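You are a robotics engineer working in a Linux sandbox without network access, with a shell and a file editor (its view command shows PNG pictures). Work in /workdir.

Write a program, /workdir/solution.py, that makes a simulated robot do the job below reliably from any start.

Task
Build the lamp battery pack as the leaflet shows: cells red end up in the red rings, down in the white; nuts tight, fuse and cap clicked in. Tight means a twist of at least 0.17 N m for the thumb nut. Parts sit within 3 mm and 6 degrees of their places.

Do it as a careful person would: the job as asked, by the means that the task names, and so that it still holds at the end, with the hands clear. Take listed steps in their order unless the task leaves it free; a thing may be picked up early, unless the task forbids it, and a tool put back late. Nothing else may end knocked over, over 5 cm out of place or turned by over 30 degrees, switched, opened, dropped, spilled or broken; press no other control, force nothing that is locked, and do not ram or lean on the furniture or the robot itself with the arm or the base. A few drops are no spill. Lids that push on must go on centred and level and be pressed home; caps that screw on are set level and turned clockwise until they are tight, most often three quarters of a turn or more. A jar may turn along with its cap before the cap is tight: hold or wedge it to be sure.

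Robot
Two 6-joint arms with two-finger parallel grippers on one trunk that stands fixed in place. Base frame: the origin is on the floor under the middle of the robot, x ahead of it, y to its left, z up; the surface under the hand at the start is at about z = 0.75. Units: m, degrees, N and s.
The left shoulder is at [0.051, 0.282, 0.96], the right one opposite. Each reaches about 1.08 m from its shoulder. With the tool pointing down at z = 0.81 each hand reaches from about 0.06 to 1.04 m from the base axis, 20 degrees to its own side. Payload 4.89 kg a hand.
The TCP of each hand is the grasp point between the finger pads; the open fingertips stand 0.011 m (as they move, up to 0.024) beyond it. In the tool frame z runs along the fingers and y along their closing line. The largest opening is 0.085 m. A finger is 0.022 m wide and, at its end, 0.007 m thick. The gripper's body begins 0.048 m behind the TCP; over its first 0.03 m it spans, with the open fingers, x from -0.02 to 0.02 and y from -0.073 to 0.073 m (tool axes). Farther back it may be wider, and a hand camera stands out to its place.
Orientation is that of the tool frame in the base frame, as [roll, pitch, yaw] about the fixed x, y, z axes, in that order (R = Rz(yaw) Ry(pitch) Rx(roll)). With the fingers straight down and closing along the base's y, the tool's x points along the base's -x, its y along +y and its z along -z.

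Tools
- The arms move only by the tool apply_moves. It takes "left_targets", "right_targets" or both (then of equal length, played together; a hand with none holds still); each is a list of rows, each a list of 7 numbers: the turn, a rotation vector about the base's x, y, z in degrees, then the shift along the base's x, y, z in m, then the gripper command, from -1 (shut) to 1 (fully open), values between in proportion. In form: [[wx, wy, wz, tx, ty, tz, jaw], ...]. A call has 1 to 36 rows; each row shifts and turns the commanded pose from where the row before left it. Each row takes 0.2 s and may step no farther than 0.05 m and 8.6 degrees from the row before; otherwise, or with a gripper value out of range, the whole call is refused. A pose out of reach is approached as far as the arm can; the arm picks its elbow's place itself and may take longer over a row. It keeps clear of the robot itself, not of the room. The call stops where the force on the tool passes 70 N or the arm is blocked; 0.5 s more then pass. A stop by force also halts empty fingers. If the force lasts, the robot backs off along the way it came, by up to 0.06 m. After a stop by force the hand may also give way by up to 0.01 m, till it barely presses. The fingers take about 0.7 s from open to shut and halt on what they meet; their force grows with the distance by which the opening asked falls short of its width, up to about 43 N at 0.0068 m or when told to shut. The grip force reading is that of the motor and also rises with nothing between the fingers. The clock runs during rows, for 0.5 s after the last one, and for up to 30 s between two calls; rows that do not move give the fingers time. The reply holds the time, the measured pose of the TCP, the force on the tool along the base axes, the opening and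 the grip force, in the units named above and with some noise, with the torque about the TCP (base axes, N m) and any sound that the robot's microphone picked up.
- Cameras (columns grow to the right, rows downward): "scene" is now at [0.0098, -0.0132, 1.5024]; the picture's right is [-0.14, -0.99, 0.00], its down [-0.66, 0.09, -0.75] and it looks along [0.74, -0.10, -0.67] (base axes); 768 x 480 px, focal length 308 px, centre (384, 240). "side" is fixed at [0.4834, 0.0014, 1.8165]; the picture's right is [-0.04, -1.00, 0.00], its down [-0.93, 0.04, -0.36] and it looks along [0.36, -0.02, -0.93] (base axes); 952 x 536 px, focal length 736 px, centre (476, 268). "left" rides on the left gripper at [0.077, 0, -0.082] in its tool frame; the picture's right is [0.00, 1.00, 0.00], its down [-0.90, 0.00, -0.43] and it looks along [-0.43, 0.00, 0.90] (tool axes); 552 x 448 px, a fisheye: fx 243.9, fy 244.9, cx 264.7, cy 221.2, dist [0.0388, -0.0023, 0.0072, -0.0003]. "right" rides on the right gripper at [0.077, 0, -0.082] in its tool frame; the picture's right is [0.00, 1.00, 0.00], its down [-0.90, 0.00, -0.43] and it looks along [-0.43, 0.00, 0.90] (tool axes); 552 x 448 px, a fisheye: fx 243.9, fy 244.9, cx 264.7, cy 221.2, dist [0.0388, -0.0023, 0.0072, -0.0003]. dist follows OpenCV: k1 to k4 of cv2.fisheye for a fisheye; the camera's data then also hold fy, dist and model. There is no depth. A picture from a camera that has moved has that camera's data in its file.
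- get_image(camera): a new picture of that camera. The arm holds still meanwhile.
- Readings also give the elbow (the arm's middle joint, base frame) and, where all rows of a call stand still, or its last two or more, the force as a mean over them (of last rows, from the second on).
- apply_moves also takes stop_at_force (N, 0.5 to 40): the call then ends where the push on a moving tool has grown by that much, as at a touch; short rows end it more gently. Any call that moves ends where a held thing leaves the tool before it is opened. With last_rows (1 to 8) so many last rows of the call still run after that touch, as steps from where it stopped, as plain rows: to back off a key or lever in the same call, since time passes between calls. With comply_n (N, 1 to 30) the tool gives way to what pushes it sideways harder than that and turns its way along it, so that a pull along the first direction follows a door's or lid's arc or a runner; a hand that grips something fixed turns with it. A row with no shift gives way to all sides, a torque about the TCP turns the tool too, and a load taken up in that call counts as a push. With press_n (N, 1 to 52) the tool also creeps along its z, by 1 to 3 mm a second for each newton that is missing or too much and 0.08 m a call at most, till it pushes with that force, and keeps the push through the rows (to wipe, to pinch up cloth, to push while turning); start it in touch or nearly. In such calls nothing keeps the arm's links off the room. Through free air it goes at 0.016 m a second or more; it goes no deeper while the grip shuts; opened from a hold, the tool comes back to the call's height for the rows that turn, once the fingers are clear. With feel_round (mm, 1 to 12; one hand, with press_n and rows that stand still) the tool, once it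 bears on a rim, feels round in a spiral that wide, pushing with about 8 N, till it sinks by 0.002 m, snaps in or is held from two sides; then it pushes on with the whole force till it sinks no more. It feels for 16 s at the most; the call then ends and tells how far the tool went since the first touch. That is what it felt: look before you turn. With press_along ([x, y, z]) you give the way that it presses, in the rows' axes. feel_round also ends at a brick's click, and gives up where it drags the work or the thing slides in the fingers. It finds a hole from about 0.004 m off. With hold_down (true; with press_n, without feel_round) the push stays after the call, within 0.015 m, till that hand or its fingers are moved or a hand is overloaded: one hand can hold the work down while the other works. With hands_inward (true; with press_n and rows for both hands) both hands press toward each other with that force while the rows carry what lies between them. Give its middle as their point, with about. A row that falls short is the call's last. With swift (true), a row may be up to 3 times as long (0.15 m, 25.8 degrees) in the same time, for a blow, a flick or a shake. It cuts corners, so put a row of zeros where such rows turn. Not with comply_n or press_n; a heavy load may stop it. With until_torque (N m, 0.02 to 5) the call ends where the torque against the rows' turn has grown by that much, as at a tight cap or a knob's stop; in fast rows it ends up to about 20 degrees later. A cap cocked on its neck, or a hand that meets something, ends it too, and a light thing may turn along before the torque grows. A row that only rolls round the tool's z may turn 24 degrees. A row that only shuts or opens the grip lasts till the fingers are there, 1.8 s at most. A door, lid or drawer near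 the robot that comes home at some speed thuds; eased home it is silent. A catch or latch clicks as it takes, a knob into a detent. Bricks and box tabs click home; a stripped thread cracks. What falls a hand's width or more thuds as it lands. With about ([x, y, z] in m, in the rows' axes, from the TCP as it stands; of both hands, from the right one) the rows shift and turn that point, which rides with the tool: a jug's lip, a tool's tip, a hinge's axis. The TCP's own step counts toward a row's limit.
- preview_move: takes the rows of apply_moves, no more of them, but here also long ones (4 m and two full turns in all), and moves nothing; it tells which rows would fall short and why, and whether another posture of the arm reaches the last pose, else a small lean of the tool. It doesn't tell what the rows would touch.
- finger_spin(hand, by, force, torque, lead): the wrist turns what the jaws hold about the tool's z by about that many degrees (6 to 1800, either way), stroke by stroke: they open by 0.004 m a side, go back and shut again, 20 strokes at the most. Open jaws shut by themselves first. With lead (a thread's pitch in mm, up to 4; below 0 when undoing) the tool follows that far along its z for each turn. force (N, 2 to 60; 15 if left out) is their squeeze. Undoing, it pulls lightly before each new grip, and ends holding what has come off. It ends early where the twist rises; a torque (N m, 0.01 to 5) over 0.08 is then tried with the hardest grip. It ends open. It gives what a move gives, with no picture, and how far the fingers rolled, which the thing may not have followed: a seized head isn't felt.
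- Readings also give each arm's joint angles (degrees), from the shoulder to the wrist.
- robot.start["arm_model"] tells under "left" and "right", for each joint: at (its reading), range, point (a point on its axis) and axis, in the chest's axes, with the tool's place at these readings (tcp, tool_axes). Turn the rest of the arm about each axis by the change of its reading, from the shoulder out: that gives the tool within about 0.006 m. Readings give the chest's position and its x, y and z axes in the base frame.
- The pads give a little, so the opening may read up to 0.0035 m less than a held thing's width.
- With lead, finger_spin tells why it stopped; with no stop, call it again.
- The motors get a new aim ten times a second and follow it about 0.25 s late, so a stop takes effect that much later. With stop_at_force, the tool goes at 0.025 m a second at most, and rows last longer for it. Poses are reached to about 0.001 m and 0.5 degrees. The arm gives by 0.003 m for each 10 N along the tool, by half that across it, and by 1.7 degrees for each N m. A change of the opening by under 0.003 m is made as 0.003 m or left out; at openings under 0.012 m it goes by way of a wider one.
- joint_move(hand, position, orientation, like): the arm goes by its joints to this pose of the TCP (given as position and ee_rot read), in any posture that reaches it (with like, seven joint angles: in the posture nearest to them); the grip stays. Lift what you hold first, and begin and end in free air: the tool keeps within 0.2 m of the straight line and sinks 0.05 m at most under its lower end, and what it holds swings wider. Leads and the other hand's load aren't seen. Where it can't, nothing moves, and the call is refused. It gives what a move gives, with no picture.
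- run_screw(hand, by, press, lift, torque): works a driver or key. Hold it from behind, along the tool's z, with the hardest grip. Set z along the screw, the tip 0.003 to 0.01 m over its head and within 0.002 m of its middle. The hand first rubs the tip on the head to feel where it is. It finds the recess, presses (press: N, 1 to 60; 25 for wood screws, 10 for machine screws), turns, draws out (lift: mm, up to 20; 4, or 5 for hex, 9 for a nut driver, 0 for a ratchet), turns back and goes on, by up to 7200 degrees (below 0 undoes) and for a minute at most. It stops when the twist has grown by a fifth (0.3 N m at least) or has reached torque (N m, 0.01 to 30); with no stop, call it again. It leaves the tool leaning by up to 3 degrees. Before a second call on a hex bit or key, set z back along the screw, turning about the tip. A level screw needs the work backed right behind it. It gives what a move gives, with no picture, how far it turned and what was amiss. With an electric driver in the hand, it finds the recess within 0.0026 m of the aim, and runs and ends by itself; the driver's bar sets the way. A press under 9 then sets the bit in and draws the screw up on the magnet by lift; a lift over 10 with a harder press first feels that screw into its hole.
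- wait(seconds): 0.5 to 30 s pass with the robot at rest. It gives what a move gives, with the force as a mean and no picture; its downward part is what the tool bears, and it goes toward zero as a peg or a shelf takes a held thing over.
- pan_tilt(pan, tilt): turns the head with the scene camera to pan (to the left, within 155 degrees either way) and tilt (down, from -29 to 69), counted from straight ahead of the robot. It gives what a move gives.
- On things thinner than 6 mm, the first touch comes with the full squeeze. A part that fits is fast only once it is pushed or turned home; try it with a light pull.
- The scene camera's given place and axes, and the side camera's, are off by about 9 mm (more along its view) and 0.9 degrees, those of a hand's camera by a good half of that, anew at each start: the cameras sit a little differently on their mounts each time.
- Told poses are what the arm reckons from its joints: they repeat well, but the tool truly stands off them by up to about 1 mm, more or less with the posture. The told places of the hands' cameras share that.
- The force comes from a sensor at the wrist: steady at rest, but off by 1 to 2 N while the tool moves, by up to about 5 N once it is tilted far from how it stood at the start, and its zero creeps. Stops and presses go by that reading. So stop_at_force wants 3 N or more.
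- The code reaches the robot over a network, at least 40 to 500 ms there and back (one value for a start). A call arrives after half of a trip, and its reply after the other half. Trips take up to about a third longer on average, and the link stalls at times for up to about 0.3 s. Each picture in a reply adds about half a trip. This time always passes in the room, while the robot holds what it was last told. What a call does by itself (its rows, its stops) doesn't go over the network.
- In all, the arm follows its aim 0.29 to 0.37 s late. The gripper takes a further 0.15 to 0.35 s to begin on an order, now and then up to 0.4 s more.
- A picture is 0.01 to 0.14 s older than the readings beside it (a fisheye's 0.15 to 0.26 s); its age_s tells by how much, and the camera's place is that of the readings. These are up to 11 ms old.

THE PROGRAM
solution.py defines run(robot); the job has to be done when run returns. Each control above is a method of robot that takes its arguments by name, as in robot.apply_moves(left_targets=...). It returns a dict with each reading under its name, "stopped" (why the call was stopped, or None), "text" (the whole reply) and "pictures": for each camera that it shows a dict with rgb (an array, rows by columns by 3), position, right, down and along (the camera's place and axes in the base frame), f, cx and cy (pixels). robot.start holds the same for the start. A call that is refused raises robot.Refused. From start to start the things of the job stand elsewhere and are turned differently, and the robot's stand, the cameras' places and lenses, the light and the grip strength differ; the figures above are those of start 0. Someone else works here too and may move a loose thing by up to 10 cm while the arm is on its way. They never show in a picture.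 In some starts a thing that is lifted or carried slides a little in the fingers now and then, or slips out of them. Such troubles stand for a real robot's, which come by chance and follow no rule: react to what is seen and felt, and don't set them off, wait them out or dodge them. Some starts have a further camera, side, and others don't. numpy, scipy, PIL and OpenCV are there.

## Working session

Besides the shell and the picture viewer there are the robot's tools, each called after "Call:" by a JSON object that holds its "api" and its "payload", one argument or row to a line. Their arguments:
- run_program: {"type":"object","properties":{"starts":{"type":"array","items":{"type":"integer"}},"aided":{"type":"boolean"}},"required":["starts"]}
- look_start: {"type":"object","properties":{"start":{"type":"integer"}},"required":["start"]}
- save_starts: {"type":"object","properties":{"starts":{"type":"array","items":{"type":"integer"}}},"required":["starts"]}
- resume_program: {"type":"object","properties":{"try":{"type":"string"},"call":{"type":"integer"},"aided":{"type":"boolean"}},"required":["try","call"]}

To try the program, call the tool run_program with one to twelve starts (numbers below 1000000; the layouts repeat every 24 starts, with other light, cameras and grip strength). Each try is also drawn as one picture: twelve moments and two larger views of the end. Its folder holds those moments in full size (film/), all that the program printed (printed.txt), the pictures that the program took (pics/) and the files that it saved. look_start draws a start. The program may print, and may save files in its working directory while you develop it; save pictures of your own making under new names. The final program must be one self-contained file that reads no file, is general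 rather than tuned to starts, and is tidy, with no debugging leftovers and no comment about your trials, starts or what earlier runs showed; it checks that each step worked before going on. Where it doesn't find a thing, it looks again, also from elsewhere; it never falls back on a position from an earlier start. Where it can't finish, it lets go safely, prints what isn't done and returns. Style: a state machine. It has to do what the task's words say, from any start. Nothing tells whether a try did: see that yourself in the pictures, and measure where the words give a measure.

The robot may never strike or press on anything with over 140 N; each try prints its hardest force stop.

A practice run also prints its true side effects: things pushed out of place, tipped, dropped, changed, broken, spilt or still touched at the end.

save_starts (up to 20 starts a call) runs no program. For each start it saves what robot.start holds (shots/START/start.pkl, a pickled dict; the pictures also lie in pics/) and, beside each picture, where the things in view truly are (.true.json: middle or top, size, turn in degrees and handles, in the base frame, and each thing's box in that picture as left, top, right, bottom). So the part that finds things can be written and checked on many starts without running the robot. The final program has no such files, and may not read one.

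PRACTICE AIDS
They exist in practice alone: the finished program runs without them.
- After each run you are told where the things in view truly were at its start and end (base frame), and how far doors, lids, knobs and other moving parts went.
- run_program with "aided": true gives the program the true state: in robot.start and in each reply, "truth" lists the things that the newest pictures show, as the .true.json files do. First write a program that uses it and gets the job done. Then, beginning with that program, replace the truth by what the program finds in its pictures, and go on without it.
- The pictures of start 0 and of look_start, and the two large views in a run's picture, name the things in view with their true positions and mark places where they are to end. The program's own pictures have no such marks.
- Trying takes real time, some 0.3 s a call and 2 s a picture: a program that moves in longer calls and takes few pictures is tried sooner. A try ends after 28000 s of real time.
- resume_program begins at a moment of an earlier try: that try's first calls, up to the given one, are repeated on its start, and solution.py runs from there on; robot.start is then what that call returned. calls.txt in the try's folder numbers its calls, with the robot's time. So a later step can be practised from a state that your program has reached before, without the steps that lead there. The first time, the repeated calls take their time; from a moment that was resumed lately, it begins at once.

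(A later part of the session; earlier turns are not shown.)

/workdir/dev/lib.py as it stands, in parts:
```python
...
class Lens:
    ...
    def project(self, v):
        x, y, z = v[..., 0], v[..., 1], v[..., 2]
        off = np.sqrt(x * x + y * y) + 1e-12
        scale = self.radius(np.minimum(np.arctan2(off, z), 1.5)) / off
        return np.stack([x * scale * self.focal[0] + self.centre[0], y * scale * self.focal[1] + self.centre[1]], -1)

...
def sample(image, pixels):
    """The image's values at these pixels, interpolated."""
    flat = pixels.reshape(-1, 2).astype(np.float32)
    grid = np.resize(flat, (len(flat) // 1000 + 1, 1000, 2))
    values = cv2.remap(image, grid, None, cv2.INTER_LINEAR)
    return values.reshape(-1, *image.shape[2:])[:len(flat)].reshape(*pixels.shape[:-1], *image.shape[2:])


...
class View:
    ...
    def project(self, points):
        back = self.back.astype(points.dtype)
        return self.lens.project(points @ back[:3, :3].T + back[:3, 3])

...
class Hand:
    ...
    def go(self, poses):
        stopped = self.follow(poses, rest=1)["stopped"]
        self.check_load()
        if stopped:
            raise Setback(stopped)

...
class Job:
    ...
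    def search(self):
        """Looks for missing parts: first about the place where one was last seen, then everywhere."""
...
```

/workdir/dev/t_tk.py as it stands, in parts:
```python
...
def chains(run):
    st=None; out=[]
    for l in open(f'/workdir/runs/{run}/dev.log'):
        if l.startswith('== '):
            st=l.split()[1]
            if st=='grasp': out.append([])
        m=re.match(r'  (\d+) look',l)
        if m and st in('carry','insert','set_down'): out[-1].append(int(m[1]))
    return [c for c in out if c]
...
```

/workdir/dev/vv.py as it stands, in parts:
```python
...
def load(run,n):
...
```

Call:
{"api": "run_program", "payload": {
  "starts": [80,81,82,83,84,85,86,87,88,89,90,91],
  "aided": false
}}

```text
start 80: the program ran to its end; ended at 1327 s after 465 calls; force stops 0; side effects: none; picture: runs/029_start80/film.png
truly, at the start (base frame, m): battery cell middle [0.939, 0.146, 0.794], turned 88.0 degrees; battery cell middle [0.915, 0.225, 0.798], turned -90.0 degrees; battery cell middle [0.979, 0.254, 0.794], turned 66.0 degrees; battery cell middle [0.915, 0.325, 0.798], turned -90.0 degrees; battery cell middle [0.825, 0.176, 0.794], turned -164.0 degrees; battery cell middle [0.855, 0.225, 0.798], turned -90.0 degrees; battery cell middle [0.827, 0.312, 0.794], turned -47.0 degrees; battery cell middle [0.855, 0.275, 0.798], turned -90.0 degrees; circuit board middle [0.75, 0.191, 0.794], turned -90.0 degrees; contact plate middle [0.75, -0.23, 0.779], turned -90.0 degrees; pack cover middle [1.004, -0.304, 0.81], turned -178.0 degrees; plug fuse middle [0.655, 0.394, 0.753], turned 158.0 degrees; thumb nut middle [0.72, -0.08, 0.768], turned -20.0 degrees; thumb nut middle [0.837, -0.262, 0.768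], turned 33.0 degrees; socket cap middle [0.75, 0.35, 0.777], turned -90.0 degrees; cell holder middle [0.84, -0.01, 0.814], turned -90.0 degrees
truly, at the end (base frame, m): battery cell middle [0.819, -0.022, 0.8], turned 87.0 degrees; battery cell middle [0.818, -0.046, 0.8], turned 179.0 degrees; battery cell middle [0.861, -0.022, 0.8], turned 20.0 degrees; battery cell middle [0.86, -0.046, 0.8], turned 179.0 degrees; battery cell middle [0.82, 0.026, 0.8], turned -120.0 degrees; battery cell middle [0.819, 0.002, 0.8], turned 180.0 degrees; battery cell middle [0.862, 0.026, 0.8], turned -78.0 degrees; battery cell middle [0.861, 0.002, 0.8], turned 179.0 degrees; circuit board middle [0.841, 0.07, 0.796], turned -91.0 degrees; contact plate middle [0.84, -0.011, 0.84], turned -91.0 degrees; pack cover middle [0.84, -0.011, 0.822], turned -91.0 degrees; plug fuse middle [0.839, -0.09, 0.792], turned -90.0 degrees; thumb nut middle [0.841, 0.05, 0.86], turned -19.0 degrees; thumb nut middle [0.839, -0.07, 0.86], turned 32.0 degrees; socket cap middle [0.84, -0.011, 0.872], turned -105.0 degrees
The pack is complete.

start 81: the program ran to its end; ended at 2075 s after 657 calls; force stops 0; side effects: none; picture: runs/029_start81/film.png
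truly, at the start (base frame, m): battery cell middle [0.983, -0.094, 0.794], turned 53.0 degrees; battery cell middle [0.915, 0.125, 0.798], turned -90.0 degrees; battery cell middle [1.057, 0.142, 0.759], turned 64.0 degrees; battery cell middle [0.915, 0.225, 0.798], turned -90.0 degrees; battery cell middle [0.863, 0.021, 0.794], turned 47.0 degrees; battery cell middle [0.855, 0.125, 0.798], turned -90.0 degrees; battery cell middle [0.79, 0.259, 0.794], turned -54.0 degrees; battery cell middle [0.855, 0.175, 0.798], turned -90.0 degrees; circuit board middle [0.75, 0.091, 0.794], turned -90.0 degrees; contact plate middle [0.75, -0.33, 0.779], turned -90.0 degrees; pack cover middle [0.936, -0.405, 0.81], turned 89.0 degrees; plug fuse middle [0.685, 0.181, 0.765], turned 134.0 degrees; thumb nut middle [0.707, -0.17, 0.768], turned -40.0 degrees; thumb nut middle [0.78, -0.537, 0.762], turned 179.0 degrees; socket cap middle [0.75, 0.25, 0.777], turned -90.0 degrees; cell holder middle [0.84, -0.11, 0.814], turned -90.0 degrees
truly, at the end (base frame, m): battery cell middle [0.819, -0.073, 0.8], turned 53.0 degrees; battery cell middle [0.861, -0.074, 0.8], turned -155.0 degrees; battery cell middle [0.86, -0.146, 0.8], turned -124.0 degrees; battery cell middle [0.818, -0.145, 0.8], turned -173.0 degrees; battery cell middle [0.861, -0.098, 0.8], turned 40.0 degrees; battery cell middle [0.861, -0.121, 0.8], turned 50.0 degrees; battery cell middle [0.819, -0.121, 0.8], turned -84.0 degrees; battery cell middle [0.819, -0.098, 0.8], turned -165.0 degrees; circuit board middle [0.841, -0.029, 0.796], turned -90.0 degrees; contact plate middle [0.84, -0.11, 0.84], turned 90.0 degrees; pack cover middle [0.84, -0.11, 0.822], turned 89.0 degrees; plug fuse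 middle [0.839, -0.19, 0.792], turned -90.0 degrees; thumb nut middle [0.84, -0.05, 0.86], turned -51.0 degrees; thumb nut middle [0.839, -0.17, 0.86], turned -132.0 degrees; socket cap middle [0.84, -0.11, 0.872], turned -120.0 degrees
truly, parts that move: garage door second panel turns from -150 (shut) to 150 (open) degrees: -0 at the start, -0 to -0 on the way, -0 at the end
Setback in grasp: the cell has left the left hand
Setback in grasp: the cell has left the right hand
Setback in grasp: the cell has left the right hand
Setback in choose: no way to fit a cell
Setback in carry: the cover has left the right hand
The pack is complete.

start 82: the program ran to its end; ended at 1321 s after 445 calls; force stops 0; side effects: none; picture: runs/029_start82/film.png
truly, at the start (base frame, m): battery cell middle [0.945, 0.102, 0.794], turned -13.0 degrees; battery cell middle [0.915, 0.175, 0.798], turned -90.0 degrees; battery cell middle [0.959, 0.246, 0.794], turned -101.0 degrees; battery cell middle [0.915, 0.275, 0.798], turned -90.0 degrees; battery cell middle [0.855, 0.125, 0.798], turned -90.0 degrees; battery cell middle [0.855, 0.175, 0.798], turned -90.0 degrees; battery cell middle [0.883, 0.327, 0.794], turned 35.0 degrees; battery cell middle [0.855, 0.225, 0.798], turned -90.0 degrees; circuit board middle [0.75, 0.141, 0.794], turned -90.0 degrees; contact plate middle [0.75, -0.28, 0.779], turned -90.0 degrees; pack cover middle [0.864, -0.435, 0.81], turned 93.0 degrees; plug fuse middle [0.637, 0.16, 0.753], turned 58.0 degrees; thumb nut middle [0.691, -0.113, 0.768], turned 178.0 degrees; thumb nut middle [1.016, -0.307, 0.762], turned 169.0 degrees; socket cap middle [0.75, 0.3, 0.777], turned -90.0 degrees; cell holder middle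 [0.84, -0.06, 0.814], turned -90.0 degrees
truly, at the end (base frame, m): battery cell middle [0.818, -0.071, 0.8], turned -28.0 degrees; battery cell middle [0.818, -0.095, 0.8], turned 179.0 degrees; battery cell middle [0.86, -0.071, 0.8], turned -146.0 degrees; battery cell middle [0.86, -0.096, 0.8], turned -90.0 degrees; battery cell middle [0.818, -0.024, 0.8], turned -45.0 degrees; battery cell middle [0.819, -0.047, 0.8], turned -165.0 degrees; battery cell middle [0.86, -0.024, 0.8], turned -10.0 degrees; battery cell middle [0.86, -0.048, 0.8], turned 180.0 degrees; circuit board middle [0.84, 0.02, 0.796], turned -90.0 degrees; contact plate middle [0.839, -0.06, 0.84], turned -90.0 degrees; pack cover middle [0.839, -0.06, 0.822], turned 90.0 degrees; plug fuse middle [0.839, -0.14, 0.792], turned -90.0 degrees; thumb nut middle [0.839, -0.12, 0.86], turned 169.0 degrees; thumb nut middle [0.84, 0.0, 0.86], turned 173.0 degrees; socket cap middle [0.839, -0.06, 0.872], turned -120.0 degrees
The pack is complete.

start 83: the program ran to its end; ended at 1563 s after 502 calls; force stops 0; side effects: none; picture: runs/029_start83/film.png
truly, at the start (base frame, m): battery cell middle [0.976, -0.02, 0.794], turned -39.0 degrees; battery cell middle [0.915, 0.075, 0.798], turned -90.0 degrees; battery cell middle [0.962, 0.125, 0.794], turned -103.0 degrees; battery cell middle [0.915, 0.175, 0.798], turned -90.0 degrees; battery cell middle [0.844, -0.041, 0.794], turned 81.0 degrees; battery cell middle [0.855, 0.075, 0.798], turned -90.0 degrees; battery cell middle [0.802, 0.193, 0.794], turned 4.0 degrees; battery cell middle [0.855, 0.125, 0.798], turned -90.0 degrees; circuit board middle [0.75, 0.041, 0.794], turned -90.0 degrees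; contact plate middle [0.75, -0.38, 0.779], turned -90.0 degrees; pack cover middle [0.91, -0.43, 0.81], turned -90.0 degrees; plug fuse middle [0.65, -0.126, 0.753], turned 59.0 degrees; thumb nut middle [0.726, -0.584, 0.762], turned 0.0 degrees; thumb nut middle [0.81, -0.483, 0.768], turned -114.0 degrees; socket cap middle [0.75, 0.2, 0.777], turned -90.0 degrees
truly, at the end (base frame, m): battery cell middle [0.819, -0.171, 0.8], turned -69.0 degrees; battery cell middle [0.862, -0.147, 0.8], turned -32.0 degrees; battery cell middle [0.861, -0.172, 0.8], turned -133.0 degrees; battery cell middle [0.819, -0.196, 0.8], turned -165.0 degrees; battery cell middle [0.819, -0.123, 0.8], turned 86.0 degrees; battery cell middle [0.819, -0.148, 0.8], turned -34.0 degrees; battery cell middle [0.861, -0.123, 0.8], turned 52.0 degrees; battery cell middle [0.861, -0.196, 0.8], turned 150.0 degrees; circuit board middle [0.841, -0.08, 0.796], turned -91.0 degrees; contact plate middle [0.84, -0.159, 0.84], turned 90.0 degrees; pack cover middle [0.84, -0.159, 0.822], turned -90.0 degrees; plug fuse middle [0.84, -0.239, 0.792], turned -90.0 degrees; thumb nut middle [0.84, -0.219, 0.86], turned 3.0 degrees; thumb nut middle [0.84, -0.099, 0.86], turned -96.0 degrees; socket cap middle [0.84, -0.159, 0.872], turned -120.0 degrees
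Setback in grasp: the cell has left the right hand
Setback in grasp: the cell has left the right hand
The pack is complete.

start 84: the program ran to its end; ended at 1611 s after 599 calls; force stops 0; side effects: none; picture: runs/029_start84/film.png
truly, at the start (base frame, m): battery cell middle [1.034, -0.192, 0.778], turned -91.0 degrees; battery cell middle [0.915, 0.125, 0.798], turned -90.0 degrees; battery cell middle [1.051, 0.174, 0.759], turned -89.0 degrees; battery cell middle [0.915, 0.225, 0.798], turned -90.0 degrees; battery cell middle [0.874, 0.02, 0.794], turned -144.0 degrees; battery cell middle [0.855, 0.125, 0.798], turned -90.0 degrees; battery cell middle [0.819, 0.227, 0.794], turned -168.0 degrees; battery cell middle [0.855, 0.175, 0.798], turned -90.0 degrees; circuit board middle [0.75, 0.091, 0.794], turned -90.0 degrees; contact plate middle [0.75, -0.33, 0.779], turned -90.0 degrees; pack cover middle [0.926, -0.365, 0.81], turned -41.0 degrees; plug fuse middle [0.661, 0.245, 0.753], turned 3.0 degrees; thumb nut middle [0.685, -0.3, 0.768], turned -16.0 degrees; thumb nut middle [0.857, -0.496, 0.768], turned -101.0 degrees; socket cap middle [0.75, 0.25, 0.777], turned -90.0 degrees; cell holder middle [0.84, -0.11, 0.814], turned -90.0 degrees
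truly, at the end (base frame, m): battery cell middle [0.861, -0.122, 0.8], turned 176.0 degrees; battery cell middle [0.819, -0.147, 0.8], turned -167.0 degrees; battery cell middle [0.86, -0.075, 0.8], turned 65.0 degrees; battery cell middle [0.861, -0.146, 0.8], turned -75.0 degrees; battery cell middle [0.819, -0.075, 0.8], turned -114.0 degrees; battery cell middle [0.819, -0.099, 0.8], turned -165.0 degrees; battery cell middle [0.819, -0.123, 0.8], turned 162.0 degrees; battery cell middle [0.86, -0.098, 0.8], turned -34.0 degrees; circuit board middle [0.839, -0.03, 0.796], turned -90.0 degrees; contact plate middle [0.84, -0.11, 0.84], turned 90.0 degrees; pack cover middle [0.84, -0.11, 0.822], turned -90.0 degrees; plug fuse middle [0.84, -0.19, 0.792], turned -90.0 degrees; thumb nut middle [0.84, -0.05, 0.86], turned -28.0 degrees; thumb nut middle [0.84, -0.17, 0.86], turned -108.0 degrees; socket cap middle [0.84, -0.11, 0.872], turned -120.0 degrees
Setback in grasp: the cell has left the right hand
Setback in grasp: the thumb nut has left the right hand
Setback in carry: the thumb nut has left the right hand
The pack is complete.

start 85: the program ran to its end; ended at 1449 s after 465 calls; force stops 0; side effects: none; picture: runs/029_start85/film.png
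truly, at the start (base frame, m): battery cell middle [0.915, -0.055, 0.794], turned -112.0 degrees; battery cell middle [0.915, 0.175, 0.798], turned -90.0 degrees; battery cell middle [0.96, 0.252, 0.794], turned -81.0 degrees; battery cell middle [0.915, 0.275, 0.798], turned -90.0 degrees; battery cell middle [0.86, 0.076, 0.794], turned -179.0 degrees; battery cell middle [0.855, 0.175, 0.798], turned -90.0 degrees; battery cell middle [0.804, 0.28, 0.794], turned 175.0 degrees; battery cell middle [0.855, 0.225, 0.798], turned -90.0 degrees; circuit board middle [0.75, 0.141, 0.794], turned -90.0 degrees; contact plate middle [0.75, -0.28, 0.779], turned -90.0 degrees; pack cover middle [0.867, -0.349, 0.81], turned 95.0 degrees; plug fuse middle [0.682, 0.346, 0.765], turned 67.0 degrees; thumb nut middle [0.751, -0.096, 0.768], turned 66.0 degrees; thumb nut middle [1.004, -0.347, 0.768], turned -134.0 degrees; socket cap middle [0.75, 0.3, 0.777], turned -90.0 degrees; cell holder middle [0.84, -0.06, 0.814], turned -90.0 degrees
truly, at the end (base frame, m): battery cell middle [0.861, -0.071, 0.8], turned -112.0 degrees; battery cell middle [0.818, -0.095, 0.8], turned 180.0 degrees; battery cell middle [0.819, -0.072, 0.8], turned -103.0 degrees; battery cell middle [0.86, -0.096, 0.8], turned -100.0 degrees; battery cell middle [0.819, -0.024, 0.8], turned -134.0 degrees; battery cell middle [0.819, -0.047, 0.8], turned -167.0 degrees; battery cell middle [0.861, -0.023, 0.8], turned 130.0 degrees; battery cell middle [0.86, -0.048, 0.8], turned 180.0 degrees; circuit board middle [0.84, 0.02, 0.796], turned -90.0 degrees; contact plate middle [0.84, -0.06, 0.84], turned -91.0 degrees; pack cover middle [0.84, -0.059, 0.822], turned 89.0 degrees; plug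 fuse middle [0.839, -0.139, 0.792], turned -90.0 degrees; thumb nut middle [0.839, -0.119, 0.86], turned 52.0 degrees; thumb nut middle [0.84, 0.001, 0.86], turned -133.0 degrees; socket cap middle [0.84, -0.059, 0.872], turned -120.0 degrees
Setback in carry: the cell has left the left hand
The pack is complete.

start 86: the program ran to its end; ended at 1553 s after 481 calls; force stops 0; side effects: none; picture: runs/029_start86/film.png
truly, at the start (base frame, m): battery cell middle [1.003, 0.002, 0.794], turned 176.0 degrees; battery cell middle [0.915, 0.225, 0.798], turned -90.0 degrees; battery cell middle [0.915, 0.275, 0.798], turned -90.0 degrees; battery cell middle [0.915, 0.325, 0.798], turned -90.0 degrees; battery cell middle [0.868, 0.149, 0.794], turned 18.0 degrees; battery cell middle [0.855, 0.225, 0.798], turned -90.0 degrees; battery cell middle [0.785, 0.308, 0.794], turned -42.0 degrees; battery cell middle [0.855, 0.275, 0.798], turned -90.0 degrees; circuit board middle [0.75, 0.191, 0.794], turned -90.0 degrees; contact plate middle [0.75, -0.23, 0.779], turned -90.0 degrees; pack cover middle [0.873, -0.417, 0.81], turned 152.0 degrees; plug fuse middle [0.688, 0.123, 0.765], turned 177.0 degrees; thumb nut middle [0.703, -0.092, 0.768], turned -102.0 degrees; thumb nut middle [0.831, -0.297, 0.768], turned -13.0 degrees; socket cap middle [0.75, 0.35, 0.777], turned -90.0 degrees; battery project board middle [0.84, -0.01, 0.765], turned -90.0 degrees
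truly, at the end (base frame, m): battery cell middle [0.819, 0.027, 0.8], turned -169.0 degrees; battery cell middle [0.819, -0.045, 0.8], turned 180.0 degrees; battery cell middle [0.861, 0.027, 0.8], turned -120.0 degrees; battery cell middle [0.861, -0.045, 0.8], turned -180.0 degrees; battery cell middle [0.819, -0.021, 0.8], turned 18.0 degrees; battery cell middle [0.819, 0.003, 0.8], turned 180.0 degrees; battery cell middle [0.861, -0.021, 0.8], turned -102.0 degrees; battery cell middle [0.861, 0.003, 0.8], turned 180.0 degrees; circuit board middle [0.84, 0.07, 0.796], turned -90.0 degrees; contact plate middle [0.84, -0.01, 0.84], turned -90.0 degrees; pack cover middle [0.84, -0.01, 0.822], turned -90.0 degrees; plug fuse middle [0.84, -0.09, 0.792], turned -90.0 degrees; thumb nut middle [0.84, 0.05, 0.86], turned -99.0 degrees; thumb nut middle [0.84, -0.07, 0.86], turned -12.0 degrees; socket cap middle [0.84, -0.01, 0.872], turned -104.0 degrees
The pack is complete.

start 87: the program ran to its end; ended at 1337 s after 458 calls; force stops 0; side effects: none; picture: runs/029_start87/film.png
truly, at the start (base frame, m): battery cell middle [0.951, 0.087, 0.794], turned -118.0 degrees; battery cell middle [0.915, 0.175, 0.798], turned -90.0 degrees; battery cell middle [0.981, 0.231, 0.794], turned -34.0 degrees; battery cell middle [0.915, 0.275, 0.798], turned -90.0 degrees; battery cell middle [0.817, 0.102, 0.794], turned -43.0 degrees; battery cell middle [0.855, 0.175, 0.798], turned -90.0 degrees; battery cell middle [0.869, 0.393, 0.759], turned -173.0 degrees; battery cell middle [0.855, 0.225, 0.798], turned -90.0 degrees; circuit board middle [0.75, 0.141, 0.794], turned -90.0 degrees; contact plate middle [0.75, -0.28,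 0.779], turned -90.0 degrees; pack cover middle [0.967, -0.334, 0.81], turned 78.0 degrees; plug fuse middle [0.697, 0.223, 0.765], turned -66.0 degrees; thumb nut middle [0.716, -0.481, 0.762], turned 178.0 degrees; thumb nut middle [0.8, -0.461, 0.768], turned 19.0 degrees; socket cap middle [0.75, 0.3, 0.777], turned -90.0 degrees; cell holder middle [0.84, -0.06, 0.814], turned -90.0 degrees
truly, at the end (base frame, m): battery cell middle [0.818, -0.071, 0.8], turned -133.0 degrees; battery cell middle [0.818, -0.096, 0.8], turned 179.0 degrees; battery cell middle [0.861, -0.071, 0.8], turned -79.0 degrees; battery cell middle [0.86, -0.096, 0.8], turned -90.0 degrees; battery cell middle [0.818, -0.024, 0.8], turned 1.0 degrees; battery cell middle [0.819, -0.047, 0.8], turned -167.0 degrees; battery cell middle [0.86, -0.024, 0.8], turned 146.0 degrees; battery cell middle [0.86, -0.048, 0.8], turned 180.0 degrees; circuit board middle [0.84, 0.021, 0.796], turned -91.0 degrees; contact plate middle [0.839, -0.059, 0.84], turned -90.0 degrees; pack cover middle [0.84, -0.06, 0.822], turned 90.0 degrees; plug fuse middle [0.839, -0.139, 0.792], turned -90.0 degrees; thumb nut middle [0.839, 0.001, 0.86], turned -10.0 degrees; thumb nut middle [0.839, -0.119, 0.86], turned 25.0 degrees; socket cap middle [0.84, -0.06, 0.872], turned -120.0 degrees
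truly, parts that move: garage door second panel turns from -150 (shut) to 150 (open) degrees: -0 at the start, -0 to -0 on the way, -0 at the end
The pack is complete.

start 88: the program ran to its end; ended at 1414 s after 508 calls; force stops 0; side effects: none; picture: runs/029_start88/film.png
truly, at the start (base frame, m): battery cell middle [0.948, -0.163, 0.794], turned -158.0 degrees; battery cell middle [0.915, 0.075, 0.798], turned -90.0 degrees; battery cell middle [0.944, 0.111, 0.794], turned 141.0 degrees; battery cell middle [0.915, 0.175, 0.798], turned -90.0 degrees; battery cell middle [0.859, -0.034, 0.794], turned -143.0 degrees; battery cell middle [0.855, 0.075, 0.798], turned -90.0 degrees; battery cell middle [0.798, 0.218, 0.794], turned -85.0 degrees; battery cell middle [0.855, 0.125, 0.798], turned -90.0 degrees; circuit board middle [0.75, 0.041, 0.794], turned -90.0 degrees; contact plate middle [0.75, -0.38, 0.779], turned -90.0 degrees; pack cover middle [0.901, -0.384, 0.81], turned 6.0 degrees; plug fuse middle [0.705, 0.231, 0.765], turned 86.0 degrees; thumb nut middle [0.553, -0.272, 0.756], turned 159.0 degrees; thumb nut middle [0.81, -0.476, 0.768], turned 16.0 degrees; socket cap middle [0.75, 0.2, 0.777], turned -90.0 degrees; cell holder middle [0.84, -0.16, 0.814], turned -90.0 degrees
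truly, at the end (base frame, m): battery cell middle [0.82, -0.124, 0.8], turned -158.0 degrees; battery cell middle [0.862, -0.148, 0.8], turned -30.0 degrees; battery cell middle [0.82, -0.172, 0.8], turned 125.0 degrees; battery cell middle [0.819, -0.197, 0.8], turned -166.0 degrees; battery cell middle [0.862, -0.173, 0.8], turned -144.0 degrees; battery cell middle [0.82, -0.148, 0.8], turned -31.0 degrees; battery cell middle [0.862, -0.124, 0.8], turned -30.0 degrees; battery cell middle [0.861, -0.197, 0.8], turned 149.0 degrees; circuit board middle [0.841, -0.081, 0.796], turned -90.0 degrees; contact plate middle [0.84, -0.161, 0.84], turned 89.0 degrees; pack cover middle [0.84, -0.161, 0.822], turned 90.0 degrees; plug fuse middle [0.84, -0.241, 0.792], turned -90.0 degrees; thumb nut middle [0.841, -0.101, 0.86], turned 163.0 degrees; thumb nut middle [0.84, -0.221, 0.86], turned 19.0 degrees; socket cap middle [0.84, -0.161, 0.872], turned -120.0 degrees
Setback in carry: the cover has left the right hand
Setback in carry: the contact plate has left the right hand
The pack is complete.

start 89: the program ran to its end; ended at 1967 s after 673 calls; force stops 0; side effects: none; picture: runs/029_start89/film.png
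truly, at the start (base frame, m): battery cell middle [0.995, -0.253, 0.794], turned 102.0 degrees; battery cell middle [0.915, 0.075, 0.798], turned -90.0 degrees; battery cell middle [0.996, 0.141, 0.794], turned 65.0 degrees; battery cell middle [0.915, 0.175, 0.798], turned -90.0 degrees; battery cell middle [0.805, -0.017, 0.794], turned 19.0 degrees; battery cell middle [0.855, 0.075, 0.798], turned -90.0 degrees; battery cell middle [0.878, 0.305, 0.759], turned 155.0 degrees; battery cell middle [0.855, 0.125, 0.798], turned -90.0 degrees; circuit board middle [0.75, 0.041, 0.794], turned -90.0 degrees; contact plate middle [0.75, -0.38, 0.779], turned -90.0 degrees; pack cover middle [0.921, -0.539, 0.81], turned -163.0 degrees; plug fuse middle [0.653, -0.079, 0.753], turned -176.0 degrees; thumb nut middle [0.677, -0.245, 0.768], turned 146.0 degrees; thumb nut middle [0.965, -0.418, 0.768], turned -98.0 degrees; socket cap middle [0.75, 0.2, 0.777], turned -90.0 degrees
truly, at the end (base frame, m): battery cell middle [0.819, -0.123, 0.8], turned 102.0 degrees; battery cell middle [0.861, -0.124, 0.8], turned -167.0 degrees; battery cell middle [0.819, -0.171, 0.8], turned 50.0 degrees; battery cell middle [0.819, -0.195, 0.8], turned -151.0 degrees; battery cell middle [0.861, -0.147, 0.8], turned 71.0 degrees; battery cell middle [0.861, -0.171, 0.8], turned 4.0 degrees; battery cell middle [0.861, -0.196, 0.8], turned -124.0 degrees; battery cell middle [0.819, -0.147, 0.8], turned -31.0 degrees; circuit board middle [0.841, -0.079, 0.796], turned -90.0 degrees; contact plate middle [0.84, -0.159, 0.84], turned 90.0 degrees; pack cover middle [0.84, -0.16, 0.822], turned -90.0 degrees; plug fuse middle [0.84, -0.239, 0.792], turned 90.0 degrees; thumb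 nut middle [0.84, -0.099, 0.86], turned 150.0 degrees; thumb nut middle [0.84, -0.219, 0.86], turned -95.0 degrees; socket cap middle [0.84, -0.16, 0.872], turned -120.0 degrees
truly, parts that move: garage door second panel turns from -150 (shut) to 150 (open) degrees: -0 at the start, -0 to -0 on the way, -0 at the end
Setback in grasp: the fingers met something on their way down to the cell
Setback in choose: no way to fit a cell
Setback in grasp: the circuit board is not between the fingers
Setback in insert: the fuse has left the right hand
The pack is complete.

start 90: the program ran to its end; ended at 1479 s after 503 calls; force stops 0; side effects: none; picture: runs/029_start90/film.png
truly, at the start (base frame, m): battery cell middle [0.923, 0.089, 0.794], turned -106.0 degrees; battery cell middle [0.915, 0.275, 0.798], turned -90.0 degrees; battery cell middle [1.014, 0.351, 0.782], turned -58.0 degrees; battery cell middle [0.915, 0.375, 0.798], turned -90.0 degrees; battery cell middle [0.832, 0.189, 0.794], turned 162.0 degrees; battery cell middle [0.855, 0.275, 0.798], turned -90.0 degrees; battery cell middle [0.861, 0.433, 0.794], turned 135.0 degrees; battery cell middle [0.855, 0.325, 0.798], turned -90.0 degrees; circuit board middle [0.75, 0.241, 0.794], turned -90.0 degrees; contact plate middle [0.75, -0.18, 0.779], turned -90.0 degrees; pack cover middle [0.945, -0.304, 0.81], turned 174.0 degrees; plug fuse middle [0.698, 0.032, 0.765], turned -124.0 degrees; thumb nut middle [0.657, -0.348, 0.756], turned -110.0 degrees; thumb nut middle [0.814, -0.248, 0.768], turned -85.0 degrees; socket cap middle [0.75, 0.4, 0.777], turned -90.0 degrees; cell holder middle [0.84, 0.04, 0.814], turned -90.0 degrees
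truly, at the end (base frame, m): battery cell middle [0.819, 0.028, 0.8], turned -107.0 degrees; battery cell middle [0.861, 0.052, 0.8], turned 179.0 degrees; battery cell middle [0.819, 0.075, 0.8], turned -57.0 degrees; battery cell middle [0.861, 0.003, 0.8], turned 179.0 degrees; battery cell middle [0.862, 0.075, 0.8], turned 133.0 degrees; battery cell middle [0.819, 0.052, 0.8], turned -168.0 degrees; battery cell middle [0.861, 0.027, 0.8], turned 134.0 degrees; battery cell middle [0.819, 0.004, 0.8], turned -180.0 degrees; circuit board middle [0.84, 0.119, 0.796], turned -90.0 degrees; contact plate middle [0.84, 0.04, 0.84], turned -90.0 degrees; pack cover middle [0.84, 0.039, 0.822], turned -91.0 degrees; plug fuse middle [0.84, -0.041, 0.792], turned -90.0 degrees; thumb nut middle [0.841, 0.099, 0.86], turned -95.0 degrees; thumb nut middle [0.84, -0.021, 0.86], turned -84.0 degrees; socket cap middle [0.84, 0.039, 0.872], turned 11.0 degrees
Setback in carry: the circuit board has left the left hand
Setback in carry: the socket cap has left the left hand
The pack is complete.

start 91: the program ran to its end; ended at 1347 s after 455 calls; force stops 0; side effects: none; picture: runs/029_start91/film.png
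truly, at the start (base frame, m): battery cell middle [0.945, 0.065, 0.794], turned -177.0 degrees; battery cell middle [0.915, 0.225, 0.798], turned -90.0 degrees; battery cell middle [0.962, 0.271, 0.794], turned 166.0 degrees; battery cell middle [0.915, 0.325, 0.798], turned -90.0 degrees; battery cell middle [0.881, 0.118, 0.794], turned 90.0 degrees; battery cell middle [0.855, 0.225, 0.798], turned -90.0 degrees; battery cell middle [0.895, 0.445, 0.759], turned 175.0 degrees; battery cell middle [0.855, 0.275, 0.798], turned -90.0 degrees; circuit board middle [0.75, 0.191, 0.794], turned -90.0 degrees; contact plate middle [0.75, -0.23, 0.779], turned -90.0 degrees; pack cover middle [0.916, -0.365, 0.81], turned -91.0 degrees; plug fuse middle [0.77, 0.115, 0.765], turned -126.0 degrees; thumb nut middle [0.68, -0.202, 0.768], turned 106.0 degrees; thumb nut middle [0.835, -0.265, 0.768], turned 56.0 degrees; socket cap middle [0.75, 0.35, 0.777], turned -90.0 degrees
truly, at the end (base frame, m): battery cell middle [0.818, -0.022, 0.8], turned -176.0 degrees; battery cell middle [0.818, -0.047, 0.8], turned 180.0 degrees; battery cell middle [0.86, -0.023, 0.8], turned 106.0 degrees; battery cell middle [0.86, -0.047, 0.8], turned 179.0 degrees; battery cell middle [0.818, 0.026, 0.8], turned 140.0 degrees; battery cell middle [0.818, 0.001, 0.8], turned 180.0 degrees; battery cell middle [0.86, 0.026, 0.8], turned 86.0 degrees; battery cell middle [0.86, 0.001, 0.8], turned -180.0 degrees; circuit board middle [0.839, 0.07, 0.796], turned -89.0 degrees; contact plate middle [0.839, -0.011, 0.84], turned -90.0 degrees; pack cover middle [0.839, -0.011, 0.822], turned -90.0 degrees; plug fuse middle [0.839, -0.09, 0.792], turned -90.0 degrees; thumb nut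 middle [0.839, 0.05, 0.86], turned 122.0 degrees; thumb nut middle [0.839, -0.07, 0.86], turned 56.0 degrees; socket cap middle [0.839, -0.011, 0.872], turned -105.0 degrees
truly, parts that move: garage door second panel turns from -150 (shut) to 150 (open) degrees: -0 at the start, -0 to -0 on the way, -0 at the end
The pack is complete.
```

```bash
cd /workdir; cp -r src bak/src_029; sed -n 1,40p dev/vv.py; ls runs/029_start81 | grep -v "pkl" ; ls runs/029_start81/pics | head -5; ls runs/029_start81/film
```

```text
"""vv.py run kindname call...  : overlay of a part as believed at that look"""
from off import *
KN={k.name:k for k in KINDS+(HOLDER,)}
def load(run,n):
    d=pickle.load(open(f'/workdir/runs/{run}/v{n:04d}.pkl','rb')); S=d['snap']; link=OffLink(); H={s:Hand(link,s) for s in SIDES}
    loose=[Part(KN[k],T) for k,T in S['loose']]; seats=[s for st in leaflet_steps() for s in st]
    fitted=[Part(s.kind,T) for s,T in zip(seats,S['seats']) if T is not None]
    for side,jig,mount,grey,asked,ld,grip in S['hands']:
        h=H[side]; h.jig,h.mount,h.grey,h.grip=jig,mount,grey,grip; h.load=None if ld is None else loose[ld]
    h=H[d['cam']]; setpose(h,d['told'],d['w']); pic=dict(d['pic']); pic['rgb']=cv2.imdecode(pic['rgb'],1); v=View(h,pic)
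    v.holder=Part(HOLDER,S['holder']); v.loose,v.fitted,v.truth,v.y0=loose,fitted,d['truth'],S['y0']; v.part=None if S['part'] is None else loose[S['part']]; v.state=S['state']
    v.others=lambda *but: FIXTURES+[Solid(*b) for b in S['backdrop']]+[s for p in [v.holder]+loose+fitted if p not in but for s in p.solids()]
    return v
def pick(v,name):
    if name=='holder': return v.holder
    if v.part is not None and name in v.part.kind.name: return v.part
    c=[p for p in v.fitted[::-1]+v.loose if name in p.kind.name]; return c[0]
if __name__=='__main__':
    run,name=sys.argv[1:3]; ims=[]
    for n in sys.argv[3:]:
        v=load(run,int(n))
        if name=='raw': ims.append(v.rgb); continue
        p=pick(v,name); im=overlay(p,v,v.others(p),r=None,scale=4); im=cv2.resize(im,(500,500),interpolation=cv2.INTER_AREA); ims.append(im)
    rows=[np.hstack(ims[i:i+3]+[np.zeros_like(ims[0])]*(3-len(ims[i:i+3]))*(len(ims)>3)) for i in range(0,len(ims),3)]
    cv2.imwrite('/tmp/vv.png',np.vstack(rows)[...,::-1])
calls.txt
dev.log
film
film.png
pics
printed.txt
solution.py
000_left.json
000_left.png
000_right.json
000_right.png
000_scene.json
00_0s.png
01_42s.png
02_112s.png
03_170s.png
04_294s.png
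05_470s.png
06_648s.png
07_1006s.png
08_1186s.png
09_1393s.png
10_1750s.png
11_2075s.png
```

View /workdir/runs/029_start81/film.png

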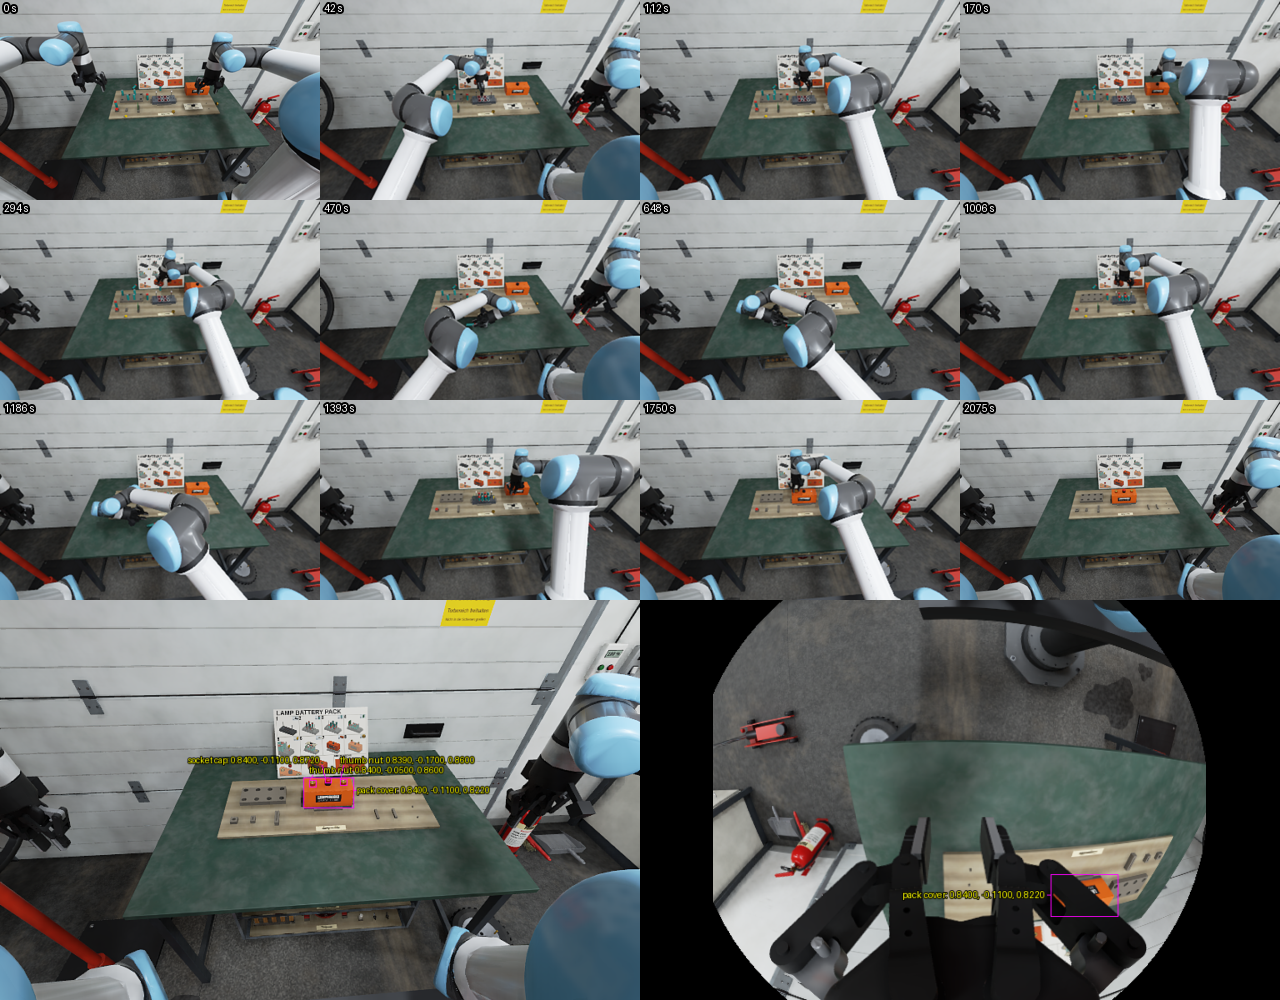

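```bash
cd /workdir/dev; export OMP_NUM_THREADS=1 OPENBLAS_NUM_THREADS=1; cat > t_pol.py <<'EOF'
"""t_pol.py run...: the open pack just before the plate, rectified at the cells' tops; clicks and nut stops"""
from vv import *
import re
ims=[]
for run in sys.argv[1:]:
    L=open(f'/workdir/runs/{run}/dev.log').read().split('\n'); st=None; looks=[]; last=None
    for l in L:
        if l.startswith('== '):
            st=l.split()[1]
            if st=='inspect': looks=[]
        m=re.match(r'  (\d+) look',l)
        if m and st=='inspect': looks.append(int(m[1]))
        if 'PLAN contact plate' in l and last is None: last=list(looks)
    v=load(run,last[0])
    xs,ys=np.arange(0.06,-0.06,-0.0004),np.arange(0.1,-0.1,-0.0004)
    P=np.stack(np.meshgrid(xs,ys,[0.030],indexing='ij'),-1)[:,:,0]
    im=sample(v.rgb,v.project(P)).copy(); cv2.putText(im,run[4:],(4,18),0,0.6,(255,255,0),2); ims.append(im)
    st=None; ev=[]
    for l in L:
        if l.startswith('== '): st=l.split()[1]
        if 'PLAN' in l: kind=' '.join(l.split('[')[0].split()[1:-1])
        if 'heard' in l: ev.append(f"{kind[:6]}/{st[:3]}:{re.search(r'heard: ([a-z ]+)',l)[1]}")
        if l.startswith('stopped:') and 'None keys' not in l: ev.append('T' + re.search(r"rolled': ([\d.]+)",l)[1].split('.')[0] if 'torque asked' in l else l[:50])
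    print(run,ev)
rows=[np.hstack(ims[i:i+3]+[np.zeros_like(ims[0])]*(3-len(ims[i:i+3]))) for i in range(0,len(ims),3)]
cv2.imwrite('/tmp/pol.png',np.vstack(rows)[...,::-1])
EOF
python3 t_pol.py $(cd ../runs; ls -d 029_*)
```

```text
029_start80 ['fuse/ins:snap', 'T239', 'T201', 'T0', 'socket/ins:snap']
029_start81 ['fuse/ins:snap', 'T200', 'T227', 'T0', 'socket/ins:snap']
029_start82 ['fuse/ins:snap', 'T253', 'T200', 'T141', 'socket/ins:snap']
029_start83 ['fuse/ins:snap', 'T226', 'T200', 'T19', 'socket/ins:snap']
029_start84 ['fuse/ins:snap', 'T203', 'T228', 'T0', 'socket/ins:snap']
029_start85 ['cell/car:thud', 'fuse/ins:snap', 'T226', 'T225', 'T19', 'socket/ins:snap']
029_start86 ['fuse/ins:snap', 'T225', 'T199', 'T26', 'socket/ins:snap']
029_start87 ['fuse/ins:snap', 'T230', 'T204', 'T20', 'socket/ins:snap']
029_start88 ['cover/car:thud', 'fuse/ins:snap', 'contac/car:thud', 'T210', 'T229', 'T1', 'socket/ins:snap']
029_start89 ['fuse/ins:snap', 'T230', 'T289', 'T16', 'socket/ins:snap']
029_start90 ['fuse/ins:snap', 'T201', 'T201', 'T0', 'socket/car:thud', 'socket/ins:snap']
029_start91 ['fuse/ins:snap', 'T228', 'T202', 'T9', 'socket/ins:snap']
```

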